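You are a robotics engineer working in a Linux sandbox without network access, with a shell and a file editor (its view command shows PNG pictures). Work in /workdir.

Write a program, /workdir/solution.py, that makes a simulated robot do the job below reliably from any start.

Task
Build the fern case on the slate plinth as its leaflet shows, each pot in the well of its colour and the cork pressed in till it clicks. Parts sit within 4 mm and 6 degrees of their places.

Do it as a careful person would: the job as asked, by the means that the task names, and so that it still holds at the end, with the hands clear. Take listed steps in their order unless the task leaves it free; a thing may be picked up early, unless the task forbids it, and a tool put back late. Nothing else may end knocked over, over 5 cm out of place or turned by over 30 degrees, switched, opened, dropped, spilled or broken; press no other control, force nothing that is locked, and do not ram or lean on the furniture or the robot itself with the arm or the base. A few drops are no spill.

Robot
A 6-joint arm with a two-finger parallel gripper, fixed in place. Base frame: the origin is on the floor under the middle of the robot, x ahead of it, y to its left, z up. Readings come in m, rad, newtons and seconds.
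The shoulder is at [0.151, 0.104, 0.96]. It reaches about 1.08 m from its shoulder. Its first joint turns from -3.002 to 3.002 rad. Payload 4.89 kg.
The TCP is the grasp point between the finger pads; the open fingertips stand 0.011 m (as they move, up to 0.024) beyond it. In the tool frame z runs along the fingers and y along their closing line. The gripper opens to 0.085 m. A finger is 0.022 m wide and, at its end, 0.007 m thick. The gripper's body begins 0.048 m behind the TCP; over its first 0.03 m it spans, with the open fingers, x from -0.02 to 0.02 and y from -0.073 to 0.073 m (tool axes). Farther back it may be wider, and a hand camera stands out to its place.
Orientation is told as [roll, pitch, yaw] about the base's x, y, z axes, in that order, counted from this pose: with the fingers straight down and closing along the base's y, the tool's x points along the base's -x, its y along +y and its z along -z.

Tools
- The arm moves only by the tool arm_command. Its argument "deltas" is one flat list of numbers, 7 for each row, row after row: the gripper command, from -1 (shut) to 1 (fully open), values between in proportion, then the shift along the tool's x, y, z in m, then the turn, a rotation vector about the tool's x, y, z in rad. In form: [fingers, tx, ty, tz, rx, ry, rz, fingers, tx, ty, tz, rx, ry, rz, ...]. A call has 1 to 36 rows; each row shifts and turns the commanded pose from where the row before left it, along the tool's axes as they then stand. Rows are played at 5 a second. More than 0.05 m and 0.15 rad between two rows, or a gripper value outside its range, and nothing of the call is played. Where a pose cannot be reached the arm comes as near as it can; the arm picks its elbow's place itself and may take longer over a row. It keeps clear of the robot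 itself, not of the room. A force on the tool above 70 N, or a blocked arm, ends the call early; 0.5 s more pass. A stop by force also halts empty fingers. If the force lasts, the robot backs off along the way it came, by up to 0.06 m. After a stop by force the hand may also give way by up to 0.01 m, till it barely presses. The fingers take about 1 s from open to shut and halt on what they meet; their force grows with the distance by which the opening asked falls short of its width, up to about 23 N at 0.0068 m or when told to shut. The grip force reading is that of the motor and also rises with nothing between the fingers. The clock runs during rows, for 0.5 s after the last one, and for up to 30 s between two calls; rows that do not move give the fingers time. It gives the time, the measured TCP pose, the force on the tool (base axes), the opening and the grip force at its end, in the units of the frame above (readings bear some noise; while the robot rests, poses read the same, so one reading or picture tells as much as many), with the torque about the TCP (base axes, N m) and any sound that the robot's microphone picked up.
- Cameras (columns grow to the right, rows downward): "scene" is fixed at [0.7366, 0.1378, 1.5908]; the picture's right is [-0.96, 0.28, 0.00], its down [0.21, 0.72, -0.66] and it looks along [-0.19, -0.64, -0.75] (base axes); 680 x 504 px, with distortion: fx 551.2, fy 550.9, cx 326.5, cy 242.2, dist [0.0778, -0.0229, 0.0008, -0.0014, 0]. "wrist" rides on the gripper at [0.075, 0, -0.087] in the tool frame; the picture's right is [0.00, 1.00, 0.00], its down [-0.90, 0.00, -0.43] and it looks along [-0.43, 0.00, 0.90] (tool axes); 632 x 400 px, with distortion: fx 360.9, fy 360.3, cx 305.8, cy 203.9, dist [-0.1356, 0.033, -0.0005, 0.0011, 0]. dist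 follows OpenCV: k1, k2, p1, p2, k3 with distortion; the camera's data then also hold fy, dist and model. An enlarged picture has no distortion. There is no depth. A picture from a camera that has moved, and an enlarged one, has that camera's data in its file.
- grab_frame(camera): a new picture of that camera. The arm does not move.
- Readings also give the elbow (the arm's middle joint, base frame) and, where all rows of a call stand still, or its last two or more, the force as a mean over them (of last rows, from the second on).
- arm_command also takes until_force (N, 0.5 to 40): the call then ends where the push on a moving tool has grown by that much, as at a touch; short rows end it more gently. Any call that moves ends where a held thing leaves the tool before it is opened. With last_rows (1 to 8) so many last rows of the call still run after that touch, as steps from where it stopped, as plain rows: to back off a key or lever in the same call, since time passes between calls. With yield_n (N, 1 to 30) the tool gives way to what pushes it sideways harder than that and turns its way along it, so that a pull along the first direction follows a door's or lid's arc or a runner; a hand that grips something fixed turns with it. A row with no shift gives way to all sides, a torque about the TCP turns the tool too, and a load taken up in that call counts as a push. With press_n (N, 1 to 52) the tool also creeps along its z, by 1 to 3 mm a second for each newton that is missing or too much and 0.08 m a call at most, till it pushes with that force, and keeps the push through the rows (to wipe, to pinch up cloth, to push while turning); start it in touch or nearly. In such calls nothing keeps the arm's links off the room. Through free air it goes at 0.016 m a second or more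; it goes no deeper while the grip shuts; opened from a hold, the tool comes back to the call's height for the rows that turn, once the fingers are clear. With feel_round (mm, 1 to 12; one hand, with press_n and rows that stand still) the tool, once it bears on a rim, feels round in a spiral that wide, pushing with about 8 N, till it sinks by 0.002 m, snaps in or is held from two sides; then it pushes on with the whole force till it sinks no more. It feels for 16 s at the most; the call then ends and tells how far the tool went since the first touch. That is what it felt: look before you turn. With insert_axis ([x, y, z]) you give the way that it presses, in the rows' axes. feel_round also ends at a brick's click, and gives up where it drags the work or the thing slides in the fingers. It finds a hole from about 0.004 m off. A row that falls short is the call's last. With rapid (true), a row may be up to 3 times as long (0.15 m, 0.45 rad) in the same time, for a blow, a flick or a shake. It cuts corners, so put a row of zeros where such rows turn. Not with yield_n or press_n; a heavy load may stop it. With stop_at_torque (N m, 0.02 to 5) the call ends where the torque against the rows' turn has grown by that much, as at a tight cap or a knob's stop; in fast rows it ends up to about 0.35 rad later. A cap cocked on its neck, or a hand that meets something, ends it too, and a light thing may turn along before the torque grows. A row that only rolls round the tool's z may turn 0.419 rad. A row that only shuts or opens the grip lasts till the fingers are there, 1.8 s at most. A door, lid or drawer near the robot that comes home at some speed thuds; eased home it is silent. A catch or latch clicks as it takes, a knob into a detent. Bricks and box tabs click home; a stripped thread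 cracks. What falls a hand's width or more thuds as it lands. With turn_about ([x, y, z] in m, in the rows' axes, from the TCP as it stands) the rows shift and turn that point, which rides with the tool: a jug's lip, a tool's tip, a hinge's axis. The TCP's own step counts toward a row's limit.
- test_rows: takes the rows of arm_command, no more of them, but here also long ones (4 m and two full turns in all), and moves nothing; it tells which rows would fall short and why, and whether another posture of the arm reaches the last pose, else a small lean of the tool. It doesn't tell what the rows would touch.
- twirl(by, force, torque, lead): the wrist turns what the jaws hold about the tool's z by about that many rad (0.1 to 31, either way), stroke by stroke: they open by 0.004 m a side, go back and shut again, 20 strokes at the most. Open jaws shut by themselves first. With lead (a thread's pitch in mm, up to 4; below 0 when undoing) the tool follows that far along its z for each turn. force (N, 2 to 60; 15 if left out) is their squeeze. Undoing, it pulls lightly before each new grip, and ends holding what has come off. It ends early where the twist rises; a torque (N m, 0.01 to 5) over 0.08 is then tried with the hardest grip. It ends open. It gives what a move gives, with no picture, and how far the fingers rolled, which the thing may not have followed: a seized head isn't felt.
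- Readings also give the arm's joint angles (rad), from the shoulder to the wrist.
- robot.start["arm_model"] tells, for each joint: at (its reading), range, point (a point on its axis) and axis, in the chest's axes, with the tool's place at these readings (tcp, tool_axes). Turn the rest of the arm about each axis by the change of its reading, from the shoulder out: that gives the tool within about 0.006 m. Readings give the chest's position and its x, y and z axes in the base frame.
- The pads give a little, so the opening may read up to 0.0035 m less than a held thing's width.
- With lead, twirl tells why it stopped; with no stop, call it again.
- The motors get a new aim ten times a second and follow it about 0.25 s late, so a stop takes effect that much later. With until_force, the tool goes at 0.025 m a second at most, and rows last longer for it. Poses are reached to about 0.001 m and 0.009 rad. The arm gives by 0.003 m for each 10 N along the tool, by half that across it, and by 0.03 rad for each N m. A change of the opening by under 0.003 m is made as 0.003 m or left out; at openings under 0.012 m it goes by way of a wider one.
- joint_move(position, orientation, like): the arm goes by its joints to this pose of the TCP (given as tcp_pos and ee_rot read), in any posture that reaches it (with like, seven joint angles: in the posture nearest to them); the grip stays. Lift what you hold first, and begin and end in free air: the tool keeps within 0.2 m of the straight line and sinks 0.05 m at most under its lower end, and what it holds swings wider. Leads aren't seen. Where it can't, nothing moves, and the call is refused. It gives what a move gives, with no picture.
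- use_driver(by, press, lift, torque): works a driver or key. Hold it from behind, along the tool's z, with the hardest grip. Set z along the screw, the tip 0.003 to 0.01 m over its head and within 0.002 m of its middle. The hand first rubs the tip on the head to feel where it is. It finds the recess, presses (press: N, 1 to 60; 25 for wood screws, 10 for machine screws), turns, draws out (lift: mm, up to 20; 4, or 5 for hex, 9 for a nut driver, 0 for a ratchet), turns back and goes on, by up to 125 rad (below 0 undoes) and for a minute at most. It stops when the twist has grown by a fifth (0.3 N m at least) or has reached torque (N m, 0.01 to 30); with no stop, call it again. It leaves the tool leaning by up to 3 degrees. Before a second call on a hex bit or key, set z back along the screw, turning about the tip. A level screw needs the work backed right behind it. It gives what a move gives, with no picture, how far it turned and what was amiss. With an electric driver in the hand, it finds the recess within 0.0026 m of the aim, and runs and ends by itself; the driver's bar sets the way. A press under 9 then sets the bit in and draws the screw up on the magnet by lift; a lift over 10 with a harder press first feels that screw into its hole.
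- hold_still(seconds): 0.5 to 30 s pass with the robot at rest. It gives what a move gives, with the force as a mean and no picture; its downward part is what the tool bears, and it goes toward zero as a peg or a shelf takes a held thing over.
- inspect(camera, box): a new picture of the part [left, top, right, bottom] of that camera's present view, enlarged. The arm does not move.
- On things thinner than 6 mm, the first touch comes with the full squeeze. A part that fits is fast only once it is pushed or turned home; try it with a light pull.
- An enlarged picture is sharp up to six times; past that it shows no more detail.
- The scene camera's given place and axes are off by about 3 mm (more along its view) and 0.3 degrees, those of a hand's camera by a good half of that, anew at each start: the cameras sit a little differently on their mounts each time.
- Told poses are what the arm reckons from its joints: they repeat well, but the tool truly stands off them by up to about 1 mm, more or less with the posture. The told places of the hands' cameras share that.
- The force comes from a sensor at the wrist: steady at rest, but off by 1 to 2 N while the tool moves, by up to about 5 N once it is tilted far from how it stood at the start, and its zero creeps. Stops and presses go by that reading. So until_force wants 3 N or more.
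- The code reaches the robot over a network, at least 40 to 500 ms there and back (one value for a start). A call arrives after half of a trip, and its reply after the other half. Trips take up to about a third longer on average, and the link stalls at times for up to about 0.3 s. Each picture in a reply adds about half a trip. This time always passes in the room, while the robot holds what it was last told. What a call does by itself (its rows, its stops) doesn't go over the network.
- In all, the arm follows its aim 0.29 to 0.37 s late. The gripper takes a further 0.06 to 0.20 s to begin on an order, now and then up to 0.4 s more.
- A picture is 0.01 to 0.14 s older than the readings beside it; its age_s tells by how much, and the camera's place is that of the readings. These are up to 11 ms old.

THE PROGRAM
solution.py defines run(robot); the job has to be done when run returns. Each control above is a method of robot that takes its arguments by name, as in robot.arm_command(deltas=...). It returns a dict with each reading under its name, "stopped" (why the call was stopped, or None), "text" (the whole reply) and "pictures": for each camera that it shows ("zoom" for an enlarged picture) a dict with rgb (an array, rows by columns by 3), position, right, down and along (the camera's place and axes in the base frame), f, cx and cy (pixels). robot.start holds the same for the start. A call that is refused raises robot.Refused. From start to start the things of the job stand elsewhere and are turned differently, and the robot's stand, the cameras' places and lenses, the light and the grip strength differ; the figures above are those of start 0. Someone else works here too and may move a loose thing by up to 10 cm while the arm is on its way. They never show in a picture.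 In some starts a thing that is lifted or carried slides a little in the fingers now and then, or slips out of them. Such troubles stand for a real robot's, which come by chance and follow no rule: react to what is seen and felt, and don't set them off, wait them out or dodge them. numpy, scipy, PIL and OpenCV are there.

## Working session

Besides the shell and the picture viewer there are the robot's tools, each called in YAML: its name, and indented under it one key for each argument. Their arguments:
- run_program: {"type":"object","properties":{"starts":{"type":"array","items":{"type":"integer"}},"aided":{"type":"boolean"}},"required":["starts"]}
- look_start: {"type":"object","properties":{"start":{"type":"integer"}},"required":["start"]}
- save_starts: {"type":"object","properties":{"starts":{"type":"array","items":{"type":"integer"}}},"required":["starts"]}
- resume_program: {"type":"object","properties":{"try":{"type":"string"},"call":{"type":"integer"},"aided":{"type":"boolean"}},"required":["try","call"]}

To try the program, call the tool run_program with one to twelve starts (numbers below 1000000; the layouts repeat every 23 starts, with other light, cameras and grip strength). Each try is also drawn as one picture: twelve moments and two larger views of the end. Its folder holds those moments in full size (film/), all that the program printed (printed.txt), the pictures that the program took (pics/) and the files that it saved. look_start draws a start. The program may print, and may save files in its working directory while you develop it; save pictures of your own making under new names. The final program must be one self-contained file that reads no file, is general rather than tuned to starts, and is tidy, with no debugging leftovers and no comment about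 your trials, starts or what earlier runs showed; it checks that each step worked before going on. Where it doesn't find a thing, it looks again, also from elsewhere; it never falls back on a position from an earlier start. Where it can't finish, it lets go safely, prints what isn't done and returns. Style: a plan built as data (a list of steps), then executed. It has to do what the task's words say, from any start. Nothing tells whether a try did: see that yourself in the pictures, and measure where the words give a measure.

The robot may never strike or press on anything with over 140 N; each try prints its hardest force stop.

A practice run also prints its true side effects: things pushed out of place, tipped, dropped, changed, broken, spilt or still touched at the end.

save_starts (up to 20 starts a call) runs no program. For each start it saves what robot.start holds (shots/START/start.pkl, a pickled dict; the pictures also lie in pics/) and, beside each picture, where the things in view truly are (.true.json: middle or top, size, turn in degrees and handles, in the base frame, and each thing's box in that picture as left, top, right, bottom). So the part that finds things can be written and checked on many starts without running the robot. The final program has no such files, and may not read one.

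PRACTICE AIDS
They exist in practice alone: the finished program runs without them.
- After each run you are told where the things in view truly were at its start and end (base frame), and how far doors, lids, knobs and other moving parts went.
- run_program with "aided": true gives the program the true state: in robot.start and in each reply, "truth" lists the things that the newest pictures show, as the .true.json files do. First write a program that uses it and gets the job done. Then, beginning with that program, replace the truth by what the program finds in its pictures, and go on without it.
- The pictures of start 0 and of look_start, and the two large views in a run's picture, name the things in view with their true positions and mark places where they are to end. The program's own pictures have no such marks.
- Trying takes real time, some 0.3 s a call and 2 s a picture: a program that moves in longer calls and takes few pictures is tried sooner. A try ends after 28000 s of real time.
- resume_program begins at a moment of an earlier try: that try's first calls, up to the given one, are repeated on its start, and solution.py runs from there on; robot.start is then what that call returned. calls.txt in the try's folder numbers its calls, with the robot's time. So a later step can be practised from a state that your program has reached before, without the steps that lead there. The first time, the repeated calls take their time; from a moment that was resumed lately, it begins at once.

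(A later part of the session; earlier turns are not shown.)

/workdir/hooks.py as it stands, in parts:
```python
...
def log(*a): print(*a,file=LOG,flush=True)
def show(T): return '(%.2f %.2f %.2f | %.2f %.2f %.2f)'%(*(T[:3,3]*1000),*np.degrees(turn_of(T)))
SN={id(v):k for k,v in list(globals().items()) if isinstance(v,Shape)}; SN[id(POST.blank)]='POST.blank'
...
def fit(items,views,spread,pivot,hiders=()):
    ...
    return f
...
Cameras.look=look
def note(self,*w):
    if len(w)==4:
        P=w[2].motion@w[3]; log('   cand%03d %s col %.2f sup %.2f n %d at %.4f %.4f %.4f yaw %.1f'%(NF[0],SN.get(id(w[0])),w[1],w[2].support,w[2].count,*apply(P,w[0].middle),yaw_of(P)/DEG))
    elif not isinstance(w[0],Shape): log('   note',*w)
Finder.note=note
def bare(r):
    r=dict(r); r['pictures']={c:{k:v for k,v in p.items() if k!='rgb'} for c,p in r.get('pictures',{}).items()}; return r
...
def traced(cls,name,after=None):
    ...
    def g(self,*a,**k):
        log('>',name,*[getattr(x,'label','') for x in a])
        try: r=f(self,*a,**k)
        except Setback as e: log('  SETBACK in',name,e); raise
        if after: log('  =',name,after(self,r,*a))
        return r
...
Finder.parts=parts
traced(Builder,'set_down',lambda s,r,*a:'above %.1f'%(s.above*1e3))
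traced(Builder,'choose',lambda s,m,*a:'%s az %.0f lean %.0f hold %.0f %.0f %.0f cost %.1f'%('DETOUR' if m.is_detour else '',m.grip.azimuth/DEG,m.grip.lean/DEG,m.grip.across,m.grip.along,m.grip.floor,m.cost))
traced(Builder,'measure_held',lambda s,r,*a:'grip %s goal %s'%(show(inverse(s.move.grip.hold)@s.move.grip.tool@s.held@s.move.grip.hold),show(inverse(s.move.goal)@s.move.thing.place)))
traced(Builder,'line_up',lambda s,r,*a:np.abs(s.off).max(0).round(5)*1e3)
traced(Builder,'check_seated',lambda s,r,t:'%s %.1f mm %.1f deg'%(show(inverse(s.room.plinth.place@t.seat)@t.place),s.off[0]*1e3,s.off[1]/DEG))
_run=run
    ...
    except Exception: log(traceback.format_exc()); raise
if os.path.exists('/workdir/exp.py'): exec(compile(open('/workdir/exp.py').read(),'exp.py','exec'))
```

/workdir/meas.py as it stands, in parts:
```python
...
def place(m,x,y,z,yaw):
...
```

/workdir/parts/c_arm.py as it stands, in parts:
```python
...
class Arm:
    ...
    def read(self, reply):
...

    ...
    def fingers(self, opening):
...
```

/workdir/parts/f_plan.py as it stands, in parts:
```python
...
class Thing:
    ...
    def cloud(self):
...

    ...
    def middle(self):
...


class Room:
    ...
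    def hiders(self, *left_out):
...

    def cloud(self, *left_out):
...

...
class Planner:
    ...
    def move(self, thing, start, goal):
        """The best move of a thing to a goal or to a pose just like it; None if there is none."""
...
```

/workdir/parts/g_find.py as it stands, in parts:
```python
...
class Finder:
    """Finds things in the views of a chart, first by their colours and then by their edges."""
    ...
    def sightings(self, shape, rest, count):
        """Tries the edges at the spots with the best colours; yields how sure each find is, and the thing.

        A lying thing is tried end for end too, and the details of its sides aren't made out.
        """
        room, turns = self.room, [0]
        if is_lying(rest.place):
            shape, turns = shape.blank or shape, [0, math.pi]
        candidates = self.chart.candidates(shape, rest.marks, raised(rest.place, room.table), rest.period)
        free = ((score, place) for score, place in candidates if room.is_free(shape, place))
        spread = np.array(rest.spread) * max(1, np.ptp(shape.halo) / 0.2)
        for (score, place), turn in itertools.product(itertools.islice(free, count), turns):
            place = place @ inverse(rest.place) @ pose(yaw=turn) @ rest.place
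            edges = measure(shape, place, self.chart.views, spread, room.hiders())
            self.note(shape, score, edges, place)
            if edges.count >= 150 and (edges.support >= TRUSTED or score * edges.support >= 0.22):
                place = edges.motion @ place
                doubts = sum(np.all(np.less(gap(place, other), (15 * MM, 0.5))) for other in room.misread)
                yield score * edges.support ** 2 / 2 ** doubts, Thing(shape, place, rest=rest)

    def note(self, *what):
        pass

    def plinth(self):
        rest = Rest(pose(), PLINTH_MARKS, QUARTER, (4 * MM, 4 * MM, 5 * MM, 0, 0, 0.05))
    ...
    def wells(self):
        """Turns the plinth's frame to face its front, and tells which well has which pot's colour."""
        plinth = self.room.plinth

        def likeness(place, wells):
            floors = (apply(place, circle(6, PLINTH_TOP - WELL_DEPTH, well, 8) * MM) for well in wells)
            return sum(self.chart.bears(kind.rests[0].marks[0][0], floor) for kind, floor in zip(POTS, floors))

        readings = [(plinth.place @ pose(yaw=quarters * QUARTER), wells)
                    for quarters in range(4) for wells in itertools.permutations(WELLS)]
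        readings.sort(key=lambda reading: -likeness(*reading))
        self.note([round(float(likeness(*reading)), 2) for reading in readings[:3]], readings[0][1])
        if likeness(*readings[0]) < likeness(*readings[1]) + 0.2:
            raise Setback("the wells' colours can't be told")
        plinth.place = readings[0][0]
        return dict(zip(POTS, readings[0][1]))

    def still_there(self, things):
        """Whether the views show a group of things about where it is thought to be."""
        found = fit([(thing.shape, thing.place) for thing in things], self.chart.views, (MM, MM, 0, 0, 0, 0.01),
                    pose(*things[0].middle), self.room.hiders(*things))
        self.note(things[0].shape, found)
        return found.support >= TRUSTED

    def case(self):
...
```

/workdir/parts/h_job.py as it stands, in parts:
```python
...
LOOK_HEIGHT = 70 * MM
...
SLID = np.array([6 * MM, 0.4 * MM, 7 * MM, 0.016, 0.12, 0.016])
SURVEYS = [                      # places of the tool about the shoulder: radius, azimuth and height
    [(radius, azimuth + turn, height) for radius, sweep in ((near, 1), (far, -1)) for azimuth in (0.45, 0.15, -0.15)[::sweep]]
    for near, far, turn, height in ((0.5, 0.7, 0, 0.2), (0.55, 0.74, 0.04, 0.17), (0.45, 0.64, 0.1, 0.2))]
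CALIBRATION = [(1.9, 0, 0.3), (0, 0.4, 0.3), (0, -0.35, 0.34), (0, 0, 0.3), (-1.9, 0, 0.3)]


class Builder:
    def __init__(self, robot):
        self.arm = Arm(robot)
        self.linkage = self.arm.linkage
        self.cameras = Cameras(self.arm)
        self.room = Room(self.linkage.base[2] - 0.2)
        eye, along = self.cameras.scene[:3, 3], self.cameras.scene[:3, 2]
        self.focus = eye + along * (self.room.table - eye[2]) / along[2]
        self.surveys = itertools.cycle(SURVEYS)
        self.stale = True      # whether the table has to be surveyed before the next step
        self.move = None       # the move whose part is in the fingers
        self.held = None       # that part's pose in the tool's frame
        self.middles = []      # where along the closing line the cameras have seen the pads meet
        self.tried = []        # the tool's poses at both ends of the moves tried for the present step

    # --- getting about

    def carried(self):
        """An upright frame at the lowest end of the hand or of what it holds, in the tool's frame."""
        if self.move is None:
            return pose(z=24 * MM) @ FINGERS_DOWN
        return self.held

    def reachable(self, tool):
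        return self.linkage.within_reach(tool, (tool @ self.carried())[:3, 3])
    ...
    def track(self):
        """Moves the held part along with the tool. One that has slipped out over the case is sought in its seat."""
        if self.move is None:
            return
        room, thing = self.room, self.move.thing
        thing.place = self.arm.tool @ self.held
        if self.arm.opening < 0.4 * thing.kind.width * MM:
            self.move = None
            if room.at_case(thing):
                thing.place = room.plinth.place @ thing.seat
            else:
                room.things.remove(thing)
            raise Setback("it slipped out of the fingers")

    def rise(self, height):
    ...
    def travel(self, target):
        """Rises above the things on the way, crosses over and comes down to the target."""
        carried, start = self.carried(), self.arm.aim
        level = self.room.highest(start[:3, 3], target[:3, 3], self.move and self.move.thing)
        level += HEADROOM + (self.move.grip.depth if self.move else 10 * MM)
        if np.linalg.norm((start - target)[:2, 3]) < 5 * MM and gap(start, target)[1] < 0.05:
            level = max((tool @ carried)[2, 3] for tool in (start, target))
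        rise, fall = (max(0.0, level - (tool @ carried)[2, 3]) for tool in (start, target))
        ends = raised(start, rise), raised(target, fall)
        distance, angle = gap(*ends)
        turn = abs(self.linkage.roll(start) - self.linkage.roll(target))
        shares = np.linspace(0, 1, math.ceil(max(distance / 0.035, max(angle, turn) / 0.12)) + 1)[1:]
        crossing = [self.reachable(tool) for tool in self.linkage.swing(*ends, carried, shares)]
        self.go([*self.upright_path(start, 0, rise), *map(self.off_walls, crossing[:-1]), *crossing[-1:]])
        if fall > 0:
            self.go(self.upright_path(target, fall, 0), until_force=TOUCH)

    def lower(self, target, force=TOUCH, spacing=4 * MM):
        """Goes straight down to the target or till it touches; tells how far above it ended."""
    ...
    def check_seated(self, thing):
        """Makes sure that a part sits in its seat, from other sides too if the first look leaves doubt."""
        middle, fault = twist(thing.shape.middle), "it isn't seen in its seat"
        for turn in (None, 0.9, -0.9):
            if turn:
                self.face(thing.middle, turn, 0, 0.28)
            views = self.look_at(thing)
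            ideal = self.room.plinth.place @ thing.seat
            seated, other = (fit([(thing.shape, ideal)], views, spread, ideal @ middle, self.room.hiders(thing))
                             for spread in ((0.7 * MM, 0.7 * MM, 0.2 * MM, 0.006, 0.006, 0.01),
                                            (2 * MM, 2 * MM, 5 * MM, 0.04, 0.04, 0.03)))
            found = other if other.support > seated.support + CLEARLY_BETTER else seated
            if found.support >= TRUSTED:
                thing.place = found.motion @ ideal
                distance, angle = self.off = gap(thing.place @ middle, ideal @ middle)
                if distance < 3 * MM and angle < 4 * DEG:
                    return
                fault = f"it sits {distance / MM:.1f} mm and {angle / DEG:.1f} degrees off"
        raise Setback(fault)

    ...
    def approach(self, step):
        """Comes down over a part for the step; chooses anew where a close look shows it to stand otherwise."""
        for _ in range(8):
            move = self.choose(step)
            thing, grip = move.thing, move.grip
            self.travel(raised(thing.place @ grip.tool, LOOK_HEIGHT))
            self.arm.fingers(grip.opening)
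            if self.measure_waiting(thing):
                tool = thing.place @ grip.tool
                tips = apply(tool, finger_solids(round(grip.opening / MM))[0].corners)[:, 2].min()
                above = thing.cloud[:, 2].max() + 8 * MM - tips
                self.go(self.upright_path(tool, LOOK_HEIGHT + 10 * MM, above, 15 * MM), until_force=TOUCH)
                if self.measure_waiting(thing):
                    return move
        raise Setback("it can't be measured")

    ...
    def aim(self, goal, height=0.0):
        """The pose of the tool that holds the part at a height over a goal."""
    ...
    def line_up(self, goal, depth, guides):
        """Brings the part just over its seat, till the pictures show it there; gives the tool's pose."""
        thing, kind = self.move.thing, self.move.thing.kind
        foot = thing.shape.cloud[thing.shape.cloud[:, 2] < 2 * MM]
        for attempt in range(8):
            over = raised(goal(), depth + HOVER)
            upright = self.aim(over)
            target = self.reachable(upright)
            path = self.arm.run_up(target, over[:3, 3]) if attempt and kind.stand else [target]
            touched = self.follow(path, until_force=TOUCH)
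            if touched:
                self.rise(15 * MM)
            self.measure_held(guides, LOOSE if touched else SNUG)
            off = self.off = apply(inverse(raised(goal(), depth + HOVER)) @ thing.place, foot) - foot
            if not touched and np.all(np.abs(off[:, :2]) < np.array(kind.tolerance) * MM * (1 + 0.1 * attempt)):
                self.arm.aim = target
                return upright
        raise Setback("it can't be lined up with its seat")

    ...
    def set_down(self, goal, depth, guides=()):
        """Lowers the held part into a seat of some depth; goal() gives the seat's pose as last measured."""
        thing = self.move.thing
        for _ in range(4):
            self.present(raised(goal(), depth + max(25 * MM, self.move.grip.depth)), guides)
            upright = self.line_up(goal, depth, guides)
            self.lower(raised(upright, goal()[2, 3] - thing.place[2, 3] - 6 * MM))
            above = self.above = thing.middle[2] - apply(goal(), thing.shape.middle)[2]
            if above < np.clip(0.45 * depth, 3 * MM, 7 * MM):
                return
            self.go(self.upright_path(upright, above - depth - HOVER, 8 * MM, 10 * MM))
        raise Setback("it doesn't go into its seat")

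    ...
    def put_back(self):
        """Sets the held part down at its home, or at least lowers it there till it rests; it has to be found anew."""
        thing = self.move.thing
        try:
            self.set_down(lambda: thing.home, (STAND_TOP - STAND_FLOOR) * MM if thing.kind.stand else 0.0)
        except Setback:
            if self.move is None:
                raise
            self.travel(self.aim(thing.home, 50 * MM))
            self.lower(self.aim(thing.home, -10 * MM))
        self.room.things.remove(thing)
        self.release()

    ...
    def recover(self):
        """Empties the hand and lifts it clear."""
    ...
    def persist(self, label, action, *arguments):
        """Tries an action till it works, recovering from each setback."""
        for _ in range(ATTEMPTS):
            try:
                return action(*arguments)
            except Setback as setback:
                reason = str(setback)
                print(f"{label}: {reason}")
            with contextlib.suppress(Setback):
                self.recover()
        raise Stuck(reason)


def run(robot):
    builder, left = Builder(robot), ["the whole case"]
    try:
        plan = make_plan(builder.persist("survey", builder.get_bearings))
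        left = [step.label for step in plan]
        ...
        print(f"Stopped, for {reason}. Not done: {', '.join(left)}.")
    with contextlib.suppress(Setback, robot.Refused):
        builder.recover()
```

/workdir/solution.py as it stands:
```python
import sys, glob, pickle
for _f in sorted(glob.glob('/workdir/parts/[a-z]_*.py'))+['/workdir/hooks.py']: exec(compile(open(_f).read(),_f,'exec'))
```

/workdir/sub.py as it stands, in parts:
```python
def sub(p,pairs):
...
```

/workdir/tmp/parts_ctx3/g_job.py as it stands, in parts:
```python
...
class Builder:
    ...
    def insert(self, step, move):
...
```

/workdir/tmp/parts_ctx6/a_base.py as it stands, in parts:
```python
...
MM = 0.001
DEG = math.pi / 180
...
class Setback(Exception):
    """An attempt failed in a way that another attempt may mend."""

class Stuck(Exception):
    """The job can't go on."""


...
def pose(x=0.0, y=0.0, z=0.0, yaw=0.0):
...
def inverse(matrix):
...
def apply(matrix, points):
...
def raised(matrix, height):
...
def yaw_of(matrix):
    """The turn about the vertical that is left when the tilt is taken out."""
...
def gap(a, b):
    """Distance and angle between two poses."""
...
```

```bash
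cd /workdir; cat > tmp/e1.py <<'EOF'
import sys; sys.path.insert(0,'/workdir')
from sub import sub
sub('/workdir/parts/a_base.py',[
('''class Stuck(Exception):''','''class Slip(Exception):
    """The held part has left the fingers."""


class Stuck(Exception):'''),
])
sub('/workdir/parts/g_find.py',[
("""            self.note(shape, score, edges, place)
""",""),
("""    def note(self, *what):
        pass

""",""),
("""        self.note([round(float(likeness(*reading)), 2) for reading in readings[:3]], readings[0][1])
""",""),
("""        found = fit([(thing.shape, thing.place) for thing in things], self.chart.views, (MM, MM, 0, 0, 0, 0.01),
                    pose(*things[0].middle), self.room.hiders(*things))
        self.note(things[0].shape, found)
        return found.support >= TRUSTED
""","""        return fit([(thing.shape, thing.place) for thing in things], self.chart.views, (MM, MM, 0, 0, 0, 0.01),
                   pose(*things[0].middle), self.room.hiders(*things)).support >= TRUSTED
"""),
])
sub('/workdir/parts/h_job.py',[
('raise Setback("it slipped out of the fingers")','raise Slip("it slipped out of the fingers")'),
("distance, angle = self.off = gap(","distance, angle = gap("),
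("off = self.off = apply(","off = apply("),
("above = self.above = thing","above = thing"),
("""        \"\"\"Sets the held part down at its home, or at least lowers it there till it rests; it has to be found anew.\"\"\"
""","""        \"\"\"Sets the held part down at its home, or at least lowers it till it rests; it has to be found anew.\"\"\"
"""),
("""            if self.move is None:
                raise
            self.travel(self.aim(thing.home, 50 * MM))
            self.lower(self.aim(thing.home, -10 * MM))
""","""            with contextlib.suppress(Setback):
                self.travel(self.aim(thing.home, 50 * MM))
            self.lower(raised(self.arm.aim, self.room.table - thing.cloud[:, 2].min() - 5 * MM))
"""),
("""        self.stale = True
        if self.move:
            self.put_back()
        else:
            self.rise(LOOK_HEIGHT)
""","""        self.stale = True
        with contextlib.suppress(Setback, Slip):
            if self.move:
                self.put_back()
            else:
                self.rise(LOOK_HEIGHT)
"""),
("""            except Setback as setback:
                reason = str(setback)
                print(f"{label}: {reason}")
            with contextlib.suppress(Setback):
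                self.recover()
""","""            except (Setback, Slip) as trouble:
                reason = str(trouble)
                print(f"{label}: {reason}")
                self.recover()
"""),
("contextlib.suppress(Setback, robot.Refused)","contextlib.suppress(robot.Refused)"),
("""SURVEYS = [                      # places of the tool about the shoulder: radius, azimuth and height
    [(radius, azimuth + turn, height) for radius, sweep in ((near, 1), (far, -1)) for azimuth in (0.45, 0.15, -0.15)[::sweep]]
""","""SURVEYS = [                      # places of the tool about the shoulder: radius, azimuth and height
    [(radius, azimuth + turn, height)
     for radius, sweep in ((near, 1), (far, -1)) for azimuth in (0.45, 0.15, -0.15)[::sweep]]
"""),
("""CALIBRATION = [(1.9, 0, 0.3), (0, 0.4, 0.3), (0, -0.35, 0.34), (0, 0, 0.3), (-1.9, 0, 0.3)]
""","""CALIBRATION = [                  # stances of the wrist camera over the plinth: turn, pitch and distance
    (1.9, 0, 0.3), (0, 0.4, 0.3), (0, -0.35, 0.34), (0, 0, 0.3), (-1.9, 0, 0.3)]
"""),
])
sub('/workdir/hooks.py',[
("""def note(self,*w):
    if len(w)==4:
        P=w[2].motion@w[3]; log('   cand%03d %s col %.2f sup %.2f n %d at %.4f %.4f %.4f yaw %.1f'%(NF[0],SN.get(id(w[0])),w[1],w[2].support,w[2].count,*apply(P,w[0].middle),yaw_of(P)/DEG))
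    elif not isinstance(w[0],Shape): log('   note',*w)
Finder.note=note
""","""_measure=measure
def measure(shape,place,*a):
    f=_measure(shape,place,*a); fr=sys._getframe(1)
    if fr.f_code.co_name=='sightings':
        P=f.motion@place; log('   cand%03d %s col %.2f sup %.2f n %d at %.4f %.4f %.4f yaw %.1f'%(NF[0],SN.get(id(shape)),fr.f_locals['score'],f.support,f.count,*apply(P,shape.middle),yaw_of(P)/DEG))
    return f
"""),
("except Setback as e:","except (Setback,Slip) as e:"),
("lambda s,r,*a:'above %.1f'%(s.above*1e3))","lambda s,r,*a:'above %.1f'%((s.move.thing.middle[2]-apply(a[0](),s.move.thing.shape.middle)[2])*1e3))"),
("traced(Builder,'line_up',lambda s,r,*a:np.abs(s.off).max(0).round(5)*1e3)","traced(Builder,'line_up')"),
("lambda s,r,t:'%s %.1f mm %.1f deg'%(show(inverse(s.room.plinth.place@t.seat)@t.place),s.off[0]*1e3,s.off[1]/DEG))","lambda s,r,t:show(inverse(s.room.plinth.place@t.seat)@t.place))"),
])
EOF
python tmp/e1.py
cat > build.py <<'EOF'
# build.py final|dev
import glob,sys
src='\n\n\n'.join(open(f).read().strip('\n') for f in sorted(glob.glob('/workdir/parts/[a-z]_*.py')))+'\n'
open('/workdir/tmp/final.py','w').write(src)
for i,l in enumerate(src.split('\n')):
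    if len(l)>120: print('long',i+1,len(l),l[:60])
open('/workdir/solution.py','w').write(src if sys.argv[1]=='final' else src+'\n\nimport sys, pickle\n'+open('/workdir/hooks.py').read())
print(sys.argv[1],src.count('\n'),'lines')
EOF
python build.py dev; python -m pyflakes tmp/final.py 2>&1 | head; python -c "
import ast;ast.parse(open('/workdir/solution.py').read())"
```

```text
dev 1824 lines
python3.13: No module named pyflakes
```

run_program:
  starts: [117,120,122,123,124,125,126,138]

```text
start 117: the program ran to its end; ended at 755 s after 394 calls; force stops 0; side effects: none; picture: runs/021_start117/film.png
truly, at the start (base frame, m): slate plinth middle [0.723, -0.487, 0.755], turned 57.0 degrees; fern pot middle [0.27, -0.66, 0.778], turned -141.0 degrees; nerve plant pot middle [0.384, -0.804, 0.778], turned 74.0 degrees; moss pot middle [0.437, -0.743, 0.769], turned -163.0 degrees; corner post middle [0.747, -0.238, 0.819], turned -45.0 degrees; corner post middle [0.711, -0.273, 0.819], turned -135.0 degrees; corner post middle [0.676, -0.308, 0.819], turned -135.0 degrees; corner post middle [0.64, -0.343, 0.819], turned 135.0 degrees; clear pane middle [0.937, -0.272, 0.803], turned -29.0 degrees; clear pane middle [0.915, -0.31, 0.803], turned -29.0 degrees; clear pane middle [0.894, -0.349, 0.803], turned -29.0 degrees; clear pane middle [0.872, -0.387, 0.803], turned -29.0 degrees; oak frame middle [0.405, -0.538, 0.748], turned 112.0 degrees; glazed roof middle [0.562, -0.677, 0.78], turned -133.0 degrees; vent cork middle [0.587, -0.831, 0.753], turned 77.0 degrees
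truly, at the end (base frame, m): slate plinth middle [0.723, -0.487, 0.755], turned 57.0 degrees; fern pot middle [0.691, -0.497, 0.799], turned -100.0 degrees; nerve plant pot middle [0.719, -0.454, 0.799], turned 71.0 degrees; moss pot middle [0.744, -0.501, 0.79], turned -122.0 degrees; corner post middle [0.64, -0.505, 0.824], turned -33.0 degrees; corner post middle [0.806, -0.47, 0.824], turned 147.0 degrees; corner post middle [0.706, -0.404, 0.824], turned -123.0 degrees; corner post middle [0.74, -0.57, 0.824], turned 57.0 degrees; clear pane middle [0.756, -0.437, 0.826], turned -33.0 degrees; clear pane middle [0.773, -0.52, 0.826], turned -123.0 degrees; clear pane middle [0.689, -0.537, 0.826], turned -33.0 degrees; clear pane middle [0.673, -0.456, 0.826], turned 57.0 degrees; oak frame middle [0.723, -0.488, 0.89], turned 147.0 degrees; glazed roof middle [0.724, -0.487, 0.93], turned -33.0 degrees; vent cork middle [0.724, -0.487, 0.973], turned 89.0 degrees; fern case leaflet middle [0.852, -0.702, 0.873], turned -132.0 degrees
roof: it slipped out of the fingers
The fern case is built.

start 120: the program ran to its end; ended at 743 s after 389 calls; force stops 0; side effects: none; picture: runs/021_start120/film.png
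truly, at the start (base frame, m): slate plinth middle [0.578, -0.498, 0.755], turned -144.0 degrees; fern pot middle [0.251, -0.683, 0.778], turned -4.0 degrees; nerve plant pot middle [0.505, -0.915, 0.778], turned 38.0 degrees; moss pot middle [0.318, -0.875, 0.769], turned 13.0 degrees; corner post middle [0.722, -0.202, 0.819], turned -55.0 degrees; corner post middle [0.681, -0.231, 0.819], turned -145.0 degrees; corner post middle [0.64, -0.259, 0.819], turned -145.0 degrees; corner post middle [0.598, -0.288, 0.819], turned 125.0 degrees; clear pane middle [0.824, -0.343, 0.803], turned -31.0 degrees; clear pane middle [0.802, -0.38, 0.803], turned -31.0 degrees; clear pane middle [0.779, -0.418, 0.803], turned -31.0 degrees; clear pane middle [0.757, -0.456, 0.803], turned -31.0 degrees; oak frame middle [0.327, -0.55, 0.748], turned -129.0 degrees; glazed roof middle [0.474, -0.702, 0.78], turned -112.0 degrees; vent cork middle [0.657, -0.617, 0.753], turned -138.0 degrees; post holder middle [0.66, -0.245, 0.753], turned -145.0 degrees
truly, at the end (base frame, m): slate plinth middle [0.578, -0.498, 0.755], turned -144.0 degrees; fern pot middle [0.61, -0.501, 0.799], turned 32.0 degrees; nerve plant pot middle [0.57, -0.53, 0.799], turned 134.0 degrees; moss pot middle [0.563, -0.479, 0.79], turned 49.0 degrees; corner post middle [0.662, -0.512, 0.824], turned 126.0 degrees; corner post middle [0.564, -0.582, 0.824], turned 35.0 degrees; corner post middle [0.494, -0.484, 0.824], turned -54.0 degrees; corner post middle [0.591, -0.414, 0.824], turned -144.0 degrees; clear pane middle [0.627, -0.463, 0.826], turned -54.0 degrees; clear pane middle [0.529, -0.534, 0.826], turned -55.0 degrees; clear pane middle [0.543, -0.449, 0.826], turned -144.0 degrees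; clear pane middle [0.612, -0.548, 0.826], turned -145.0 degrees; oak frame middle [0.577, -0.498, 0.89], turned -144.0 degrees; glazed roof middle [0.578, -0.498, 0.93], turned -54.0 degrees; vent cork middle [0.578, -0.498, 0.974], turned 2.0 degrees; fern case leaflet middle [0.835, -0.673, 0.873], turned -128.0 degrees
The fern case is built.

start 122: the program ran to its end; ended at 873 s after 413 calls; force stops 0; side effects: none; picture: runs/021_start122/film.png
truly, at the start (base frame, m): slate plinth middle [0.593, -0.381, 0.755], turned 32.0 degrees; fern pot middle [0.457, -0.676, 0.778], turned 156.0 degrees; nerve plant pot middle [0.425, -0.754, 0.778], turned -3.0 degrees; moss pot middle [0.618, -0.797, 0.769], turned 141.0 degrees; corner post middle [0.777, -0.15, 0.819], turned -45.0 degrees; corner post middle [0.741, -0.185, 0.819], turned -135.0 degrees; corner post middle [0.706, -0.22, 0.819], turned -135.0 degrees; corner post middle [0.67, -0.255, 0.819], turned 135.0 degrees; clear pane middle [0.933, -0.334, 0.803], turned -83.0 degrees; clear pane middle [0.889, -0.339, 0.803], turned -83.0 degrees; clear pane middle [0.845, -0.345, 0.803], turned -83.0 degrees; clear pane middle [0.802, -0.35, 0.803], turned -83.0 degrees; oak frame middle [0.393, -0.543, 0.748], turned 144.0 degrees; glazed roof middle [0.512, -0.884, 0.78], turned 28.0 degrees; vent cork middle [0.307, -0.659, 0.753], turned -62.0 degrees; post holder middle [0.723, -0.202, 0.753], turned -135.0 degrees
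truly, at the end (base frame, m): slate plinth middle [0.593, -0.381, 0.755], turned 32.0 degrees; fern pot middle [0.56, -0.376, 0.799], turned -171.0 degrees; nerve plant pot middle [0.602, -0.35, 0.799], turned 75.0 degrees; moss pot middle [0.606, -0.401, 0.79], turned -51.0 degrees; corner post middle [0.51, -0.362, 0.824], turned -58.0 degrees; corner post middle [0.676, -0.399, 0.824], turned 122.0 degrees; corner post middle [0.611, -0.298, 0.824], turned -148.0 degrees; corner post middle [0.574, -0.463, 0.824], turned 32.0 degrees; clear pane middle [0.643, -0.348, 0.826], turned 123.0 degrees; clear pane middle [0.626, -0.431, 0.826], turned 32.0 degrees; clear pane middle [0.541, -0.412, 0.826], turned -57.0 degrees; clear pane middle [0.56, -0.329, 0.826], turned 32.0 degrees; oak frame middle [0.593, -0.381, 0.89], turned 122.0 degrees; glazed roof middle [0.593, -0.381, 0.93], turned 123.0 degrees; vent cork middle [0.593, -0.381, 0.973], turned -30.0 degrees; post holder middle [0.724, -0.203, 0.753], turned -135.0 degrees
roof: it slipped out of the fingers
The fern case is built.

start 123: the program ran to its end; ended at 619 s after 356 calls; force stops 0; side effects: none; picture: runs/021_start123/film.png
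truly, at the start (base frame, m): slate plinth middle [0.725, -0.372, 0.755], turned 129.0 degrees; fern pot middle [0.395, -0.562, 0.778], turned -146.0 degrees; nerve plant pot middle [0.529, -0.22, 0.778], turned 160.0 degrees; corner post middle [0.751, -0.09, 0.819], turned -45.0 degrees; corner post middle [0.715, -0.126, 0.819], turned -135.0 degrees; corner post middle [0.68, -0.161, 0.819], turned -135.0 degrees; corner post middle [0.645, -0.196, 0.819], turned 135.0 degrees; clear pane middle [0.919, -0.147, 0.803], turned -60.0 degrees; clear pane middle [0.881, -0.169, 0.803], turned -60.0 degrees; clear pane middle [0.843, -0.192, 0.803], turned -60.0 degrees; clear pane middle [0.805, -0.214, 0.803], turned -60.0 degrees; oak frame middle [0.428, -0.386, 0.748], turned -136.0 degrees; glazed roof middle [0.549, -0.557, 0.78], turned -134.0 degrees; vent cork middle [0.589, -0.717, 0.753], turned 157.0 degrees; post holder middle [0.698, -0.143, 0.753], turned -135.0 degrees; pane holder middle [0.862, -0.181, 0.753], turned -150.0 degrees
truly, at the end (base frame, m): slate plinth middle [0.725, -0.372, 0.755], turned 129.0 degrees; fern pot middle [0.724, -0.403, 0.799], turned -108.0 degrees; nerve plant pot middle [0.693, -0.365, 0.799], turned 169.0 degrees; moss pot middle [0.744, -0.357, 0.79], turned -9.0 degrees; corner post middle [0.734, -0.288, 0.824], turned -141.0 degrees; corner post middle [0.809, -0.381, 0.824], turned 129.0 degrees; corner post middle [0.641, -0.362, 0.824], turned -51.0 degrees; corner post middle [0.715, -0.456, 0.824], turned 39.0 degrees; clear pane middle [0.687, -0.325, 0.826], turned 39.0 degrees; clear pane middle [0.772, -0.336, 0.826], turned -51.0 degrees; clear pane middle [0.761, -0.419, 0.826], turned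 38.0 degrees; clear pane middle [0.678, -0.409, 0.826], turned -51.0 degrees; oak frame middle [0.725, -0.372, 0.89], turned -141.0 degrees; glazed roof middle [0.724, -0.371, 0.93], turned -141.0 degrees; vent cork middle [0.724, -0.371, 0.973], turned 179.0 degrees; fern case leaflet middle [0.943, -0.494, 0.873], turned -128.0 degrees
The fern case is built.

start 124: the program ran to its end; ended at 730 s after 400 calls; force stops 0; side effects: none; picture: runs/021_start124/film.png
truly, at the start (base frame, m): slate plinth middle [0.624, -0.423, 0.755], turned -137.0 degrees; fern pot middle [0.619, -0.78, 0.778], turned -100.0 degrees; nerve plant pot middle [0.258, -0.562, 0.778], turned 177.0 degrees; moss pot middle [0.438, -0.759, 0.769], turned -37.0 degrees; corner post middle [0.674, -0.126, 0.819], turned -42.0 degrees; corner post middle [0.641, -0.163, 0.819], turned -132.0 degrees; corner post middle [0.607, -0.2, 0.819], turned -132.0 degrees; corner post middle [0.574, -0.238, 0.819], turned 138.0 degrees; clear pane middle [0.875, -0.248, 0.803], turned -55.0 degrees; clear pane middle [0.839, -0.273, 0.803], turned -55.0 degrees; clear pane middle [0.803, -0.298, 0.803], turned -55.0 degrees; clear pane middle [0.767, -0.323, 0.803], turned -55.0 degrees; oak frame middle [0.397, -0.494, 0.748], turned -136.0 degrees; glazed roof middle [0.501, -0.644, 0.78], turned -142.0 degrees; vent cork middle [0.203, -0.585, 0.753], turned -139.0 degrees
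truly, at the end (base frame, m): slate plinth middle [0.624, -0.423, 0.755], turned -137.0 degrees; fern pot middle [0.657, -0.421, 0.799], turned -70.0 degrees; nerve plant pot middle [0.621, -0.455, 0.799], turned -65.0 degrees; moss pot middle [0.607, -0.405, 0.79], turned -8.0 degrees; corner post middle [0.622, -0.508, 0.824], turned 44.0 degrees; corner post middle [0.539, -0.42, 0.824], turned -47.0 degrees; corner post middle [0.709, -0.425, 0.824], turned 134.0 degrees; corner post middle [0.626, -0.338, 0.824], turned -137.0 degrees; clear pane middle [0.58, -0.464, 0.826], turned -47.0 degrees; clear pane middle [0.583, -0.38, 0.826], turned -137.0 degrees; clear pane middle [0.667, -0.381, 0.826], turned -47.0 degrees; clear pane middle [0.665, -0.466, 0.826], turned -136.0 degrees; oak frame middle [0.625, -0.423, 0.89], turned -136.0 degrees; glazed roof middle [0.625, -0.423, 0.93], turned -136.0 degrees; vent cork middle [0.625, -0.423, 0.973], turned -113.0 degrees; fern case leaflet middle [0.902, -0.533, 0.873], turned -137.0 degrees
The fern case is built.

start 125: the program ran to its end; ended at 653 s after 380 calls; force stops 0; side effects: none; picture: runs/021_start125/film.png
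truly, at the start (base frame, m): slate plinth middle [0.596, -0.469, 0.755], turned -163.0 degrees; fern pot middle [0.203, -0.554, 0.778], turned 76.0 degrees; nerve plant pot middle [0.479, -0.299, 0.778], turned -164.0 degrees; moss pot middle [0.389, -0.748, 0.769], turned -150.0 degrees; corner post middle [0.704, -0.105, 0.819], turned -39.0 degrees; corner post middle [0.672, -0.144, 0.819], turned -129.0 degrees; corner post middle [0.641, -0.183, 0.819], turned -129.0 degrees; corner post middle [0.61, -0.222, 0.819], turned 141.0 degrees; clear pane middle [0.797, -0.205, 0.803], turned -40.0 degrees; clear pane middle [0.769, -0.238, 0.803], turned -40.0 degrees; clear pane middle [0.741, -0.272, 0.803], turned -40.0 degrees; clear pane middle [0.712, -0.306, 0.803], turned -40.0 degrees; oak frame middle [0.357, -0.531, 0.748], turned -133.0 degrees; glazed roof middle [0.48, -0.655, 0.78], turned -123.0 degrees; vent cork middle [0.259, -0.701, 0.753], turned -119.0 degrees
truly, at the end (base frame, m): slate plinth middle [0.596, -0.469, 0.755], turned -163.0 degrees; fern pot middle [0.626, -0.482, 0.799], turned 108.0 degrees; nerve plant pot middle [0.578, -0.496, 0.799], turned -132.0 degrees; moss pot middle [0.589, -0.446, 0.79], turned -149.0 degrees; corner post middle [0.637, -0.395, 0.824], turned -163.0 degrees; corner post middle [0.671, -0.51, 0.824], turned 107.0 degrees; corner post middle [0.522, -0.429, 0.824], turned -74.0 degrees; corner post middle [0.556, -0.544, 0.824], turned 17.0 degrees; clear pane middle [0.54, -0.487, 0.826], turned -73.0 degrees; clear pane middle [0.579, -0.412, 0.826], turned 16.0 degrees; clear pane middle [0.653, -0.453, 0.826], turned -74.0 degrees; clear pane middle [0.614, -0.527, 0.826], turned 17.0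 degrees; oak frame middle [0.596, -0.469, 0.89], turned -164.0 degrees; glazed roof middle [0.596, -0.469, 0.93], turned -74.0 degrees; vent cork middle [0.596, -0.469, 0.973], turned -90.0 degrees; fern case leaflet middle [0.725, -0.715, 0.873], turned -135.0 degrees
The fern case is built.

start 126: the program ran to its end; ended at 766 s after 370 calls; force stops 0; side effects: none; picture: runs/021_start126/film.png
truly, at the start (base frame, m): slate plinth middle [0.712, -0.447, 0.755], turned 41.0 degrees; fern pot middle [0.45, -0.762, 0.778], turned 82.0 degrees; nerve plant pot middle [0.587, -0.287, 0.778], turned -135.0 degrees; moss pot middle [0.298, -0.653, 0.769], turned 83.0 degrees; corner post middle [0.771, -0.096, 0.819], turned -62.0 degrees; corner post middle [0.727, -0.12, 0.819], turned -152.0 degrees; corner post middle [0.683, -0.144, 0.819], turned -152.0 degrees; corner post middle [0.639, -0.167, 0.819], turned 118.0 degrees; clear pane middle [0.929, -0.205, 0.803], turned -43.0 degrees; clear pane middle [0.899, -0.237, 0.803], turned -43.0 degrees; clear pane middle [0.869, -0.269, 0.803], turned -43.0 degrees; clear pane middle [0.839, -0.301, 0.803], turned -43.0 degrees; oak frame middle [0.427, -0.406, 0.748], turned -130.0 degrees; glazed roof middle [0.532, -0.609, 0.78], turned -174.0 degrees; vent cork middle [0.611, -0.346, 0.753], turned 35.0 degrees; post holder middle [0.705, -0.132, 0.753], turned -152.0 degrees
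truly, at the end (base frame, m): slate plinth middle [0.712, -0.447, 0.755], turned 41.0 degrees; fern pot middle [0.679, -0.447, 0.799], turned 108.0 degrees; nerve plant pot middle [0.717, -0.415, 0.799], turned -79.0 degrees; moss pot middle [0.729, -0.466, 0.79], turned 125.0 degrees; corner post middle [0.628, -0.441, 0.824], turned -49.0 degrees; corner post middle [0.797, -0.453, 0.824], turned 131.0 degrees; corner post middle [0.718, -0.363, 0.824], turned -139.0 degrees; corner post middle [0.707, -0.532, 0.824], turned 42.0 degrees; clear pane middle [0.757, -0.408, 0.826], turned -49.0 degrees; clear pane middle [0.751, -0.492, 0.826], turned 41.0 degrees; clear pane middle [0.667, -0.487, 0.826], turned -49.0 degrees; clear pane middle [0.673, -0.402, 0.826], turned 41.0 degrees; oak frame middle [0.713, -0.447, 0.89], turned -139.0 degrees; glazed roof middle [0.713, -0.447, 0.93], turned -139.0 degrees; vent cork middle [0.713, -0.447, 0.973], turned 31.0 degrees; fern case leaflet middle [0.891, -0.604, 0.873], turned -132.0 degrees
The fern case is built.

start 138: the program ran to its end; ended at 672 s after 396 calls; force stops 0; side effects: none; picture: runs/021_start138/film.png
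truly, at the start (base frame, m): slate plinth middle [0.641, -0.497, 0.755], turned 73.0 degrees; fern pot middle [0.314, -0.705, 0.778], turned -166.0 degrees; nerve plant pot middle [0.223, -0.572, 0.778], turned 168.0 degrees; moss pot middle [0.384, -0.801, 0.769], turned 151.0 degrees; corner post middle [0.704, -0.194, 0.819], turned -58.0 degrees; corner post middle [0.662, -0.22, 0.819], turned -148.0 degrees; corner post middle [0.619, -0.247, 0.819], turned -148.0 degrees; corner post middle [0.577, -0.273, 0.819], turned 122.0 degrees; clear pane middle [0.835, -0.252, 0.803], turned -49.0 degrees; clear pane middle [0.802, -0.281, 0.803], turned -49.0 degrees; clear pane middle [0.769, -0.31, 0.803], turned -49.0 degrees; clear pane middle [0.736, -0.34, 0.803], turned -49.0 degrees; oak frame middle [0.385, -0.539, 0.748], turned -136.0 degrees; glazed roof middle [0.516, -0.716, 0.78], turned -150.0 degrees; vent cork middle [0.353, -0.875, 0.753], turned -35.0 degrees
truly, at the end (base frame, m): slate plinth middle [0.641, -0.497, 0.755], turned 73.0 degrees; fern pot middle [0.613, -0.515, 0.799], turned -138.0 degrees; nerve plant pot middle [0.629, -0.467, 0.799], turned -179.0 degrees; moss pot middle [0.666, -0.505, 0.79], turned -151.0 degrees; corner post middle [0.566, -0.536, 0.824], turned -17.0 degrees; corner post middle [0.716, -0.458, 0.824], turned 163.0 degrees; corner post middle [0.602, -0.422, 0.824], turned -107.0 degrees; corner post middle [0.68, -0.572, 0.824], turned 73.0 degrees; clear pane middle [0.659, -0.44, 0.826], turned -18.0 degrees; clear pane middle [0.698, -0.514, 0.826], turned -107.0 degrees; clear pane middle [0.622, -0.555, 0.826], turned -18.0 degrees; clear pane middle [0.584, -0.479, 0.826], turned -107.0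 degrees; oak frame middle [0.641, -0.497, 0.89], turned -108.0 degrees; glazed roof middle [0.641, -0.498, 0.93], turned -108.0 degrees; vent cork middle [0.641, -0.498, 0.973], turned 25.0 degrees; fern case leaflet middle [0.835, -0.695, 0.873], turned -137.0 degrees
oak frame: it isn't where it was
The fern case is built.
```

```bash
cd /workdir; for r in 117 122; do echo == $r; grep -n -B14 -A3 "SETBACK in carry_out it slipped" runs/021_start$r/log.txt | cut -c1-250; grep -A3 "stock roof" runs/021_start$r/log.txt | grep roof; done; grep -h "slipped\|isn't\|can't\|doesn't" runs/01[4-7]*/printed.txt runs/021*/printed.txt | sort | uniq -c | sort -rn
```

```text
== 117
883-  = choose  az 255 lean 0 hold 0 0 65 cost 0.0
884- c326 arm n10  t630 p[0.561, -0.6794, 0.951] r[0.005, 0.0, -1.011] F[0.3, 0.4, 0.6] T[-0.07, 0.06, 0.01] w0.0332  
885- c327 arm n3 {'until_force': 6.0} t633 p[0.5614, -0.6788, 0.8992] r[0.003, 0.0, -1.011] F[-0.4, 0.5, 1.1] T[-0.08, -0.05, 0.02] w0.0332  
886- c328 arm n1  t634 p[0.5614, -0.6788, 0.8992] r[0.003, 0.0, -1.011] F[0.0, 0.4, 0.9] T[-0.06, -0.01, 0.01] w0.0440  
887-   fit432 measure_waiting ROOF x1 v[329] (0.70 0.52 0.00 | 0.00 0.00 0.11) sup 0.85 n 206
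888- c330 arm n5 {'until_force': 6.0} t638 p[0.5603, -0.6776, 0.8502] r[-0.005, 0.0, -1.01] F[-0.2, 0.8, 0.0] T[-0.11, -0.02, 0.01] w0.0440  
889-   fit433 measure_waiting ROOF x1 v[331] (-0.14 -0.01 0.00 | 0.00 0.00 0.02) sup 0.79 n 194
890-> pick 
891- c332 arm n5 {'until_force': 6.0} t640 p[0.5608, -0.6776, 0.8286] r[-0.005, 0.0, -1.01] F[-0.4, 0.6, 0.2] T[-0.09, -0.06, 0.02] w0.0440  
892- c333 arm n1  t642 p[0.5609, -0.6775, 0.8289] r[-0.005, 0.0, -1.01] F[-0.3, 1.3, 0.7] T[-0.17, -0.01, 0.03] w0.0332  
893- c334 arm n3  t644 p[0.5611, -0.6774, 0.8585] r[-0.003, 0.0, -1.01] F[-0.4, 0.0, -2.3] T[0.0, -0.05, 0.0] w0.0332  
894-> set_down   
895- c335 arm n15  t645 p[0.5614, -0.6778, 0.996] r[-0.005, 0.0, -1.01] F[-0.2, 0.7, 0.0] T[-0.1, -0.02, 0.0] w0.0000 stopped in row 6: the held thing left the tool; the commande 
896-  SETBACK in set_down it slipped out of the fingers
897:  SETBACK in carry_out it slipped out of the fingers
898-> recover
899- c336 arm n5  t647 p[0.5611, -0.6771, 1.0666] r[-0.006, -0.007, -1.01] F[-0.6, 0.7, -0.3] T[-0.11, -0.09, 0.0] w0.0000  
900-> carry_out roof
      stock roof 0.5610 -0.6787 0.7803 yaw 47.0 tilt 0
      stock roof 0.5611 -0.6811 0.7803 yaw 47.3 tilt 0
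> choose roof
== 122
929-> carry_out roof
930-> choose roof
931-  = choose  az 270 lean -25 hold 0 0 65 cost 3.6
932- c346 arm n17  t732 p[0.5118, -0.8812, 0.9519] r[0.0, -0.438, -1.077] F[-0.4, -0.8, 1.0] T[0.2, 0.0, 0.11] w0.0333  
933- c347 arm n3 {'until_force': 6.0} t735 p[0.5122, -0.881, 0.9046] r[-0.002, -0.44, -1.077] F[-0.5, -0.3, 1.2] T[0.15, 0.0, 0.08] w0.0333  
934- c348 arm n1  t736 p[0.5122, -0.881, 0.9046] r[0.0, -0.44, -1.077] F[-0.5, -0.2, 1.3] T[0.14, -0.01, 0.09] w0.0442  
935-   fit457 measure_waiting ROOF x1 v[349] (-1.82 2.22 0.00 | 0.00 0.00 -0.05) sup 0.62 n 156
936- c350 arm n5 {'until_force': 6.0} t740 p[0.5092, -0.8784, 0.854] r[-0.007, -0.433, -1.075] F[-0.3, -0.7, 1.4] T[0.21, 0.03, 0.11] w0.0442  
937-   fit458 measure_waiting ROOF x1 v[351] (0.25 -0.28 0.00 | 0.00 0.00 -0.10) sup 0.62 n 174
938-> pick 
939- c352 arm n5 {'until_force': 6.0} t743 p[0.509, -0.8789, 0.8318] r[-0.002, -0.441, -1.077] F[-0.4, -0.9, 1.3] T[0.25, 0.01, 0.1] w0.0442  
940- c353 arm n1  t745 p[0.5091, -0.8788, 0.832] r[-0.002, -0.441, -1.077] F[-0.2, -0.3, 2.1] T[0.25, 0.07, 0.1] w0.0317  
941- c354 arm n3  t746 p[0.5093, -0.8789, 0.8621] r[0.0, -0.441, -1.077] F[-0.5, -1.2, 1.1] T[0.26, -0.01, 0.12] w0.0000 stopped in row 3: the held thing left the tool; the commande 
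942-  SETBACK in pick it slipped out of the fingers
943:  SETBACK in carry_out it slipped out of the fingers
944-> recover
945- c355 arm n5  t749 p[0.5093, -0.8788, 0.9323] r[0.0, -0.441, -1.077] F[-0.3, -0.5, 0.3] T[0.15, 0.0, 0.07] w0.0000  
946-> carry_out roof
      stock roof 0.5151 -0.8874 0.7811 yaw 28.3 tilt 0
      stock roof 0.5138 -0.8872 0.7811 yaw 28.0 tilt 0
> choose roof
      2 roof: it slipped out of the fingers
      1 right pane: it doesn't go into its seat
      1 oak frame: it slipped out of the fingers
      1 oak frame: it isn't where it was
      1 moss pot it isn't where it was
      1 left pane it isn't where it was
      1 front pane: it slipped out of the fingers
      1 cork it isn't where it was
      1 back pane: it can't be lined up with its seat
```

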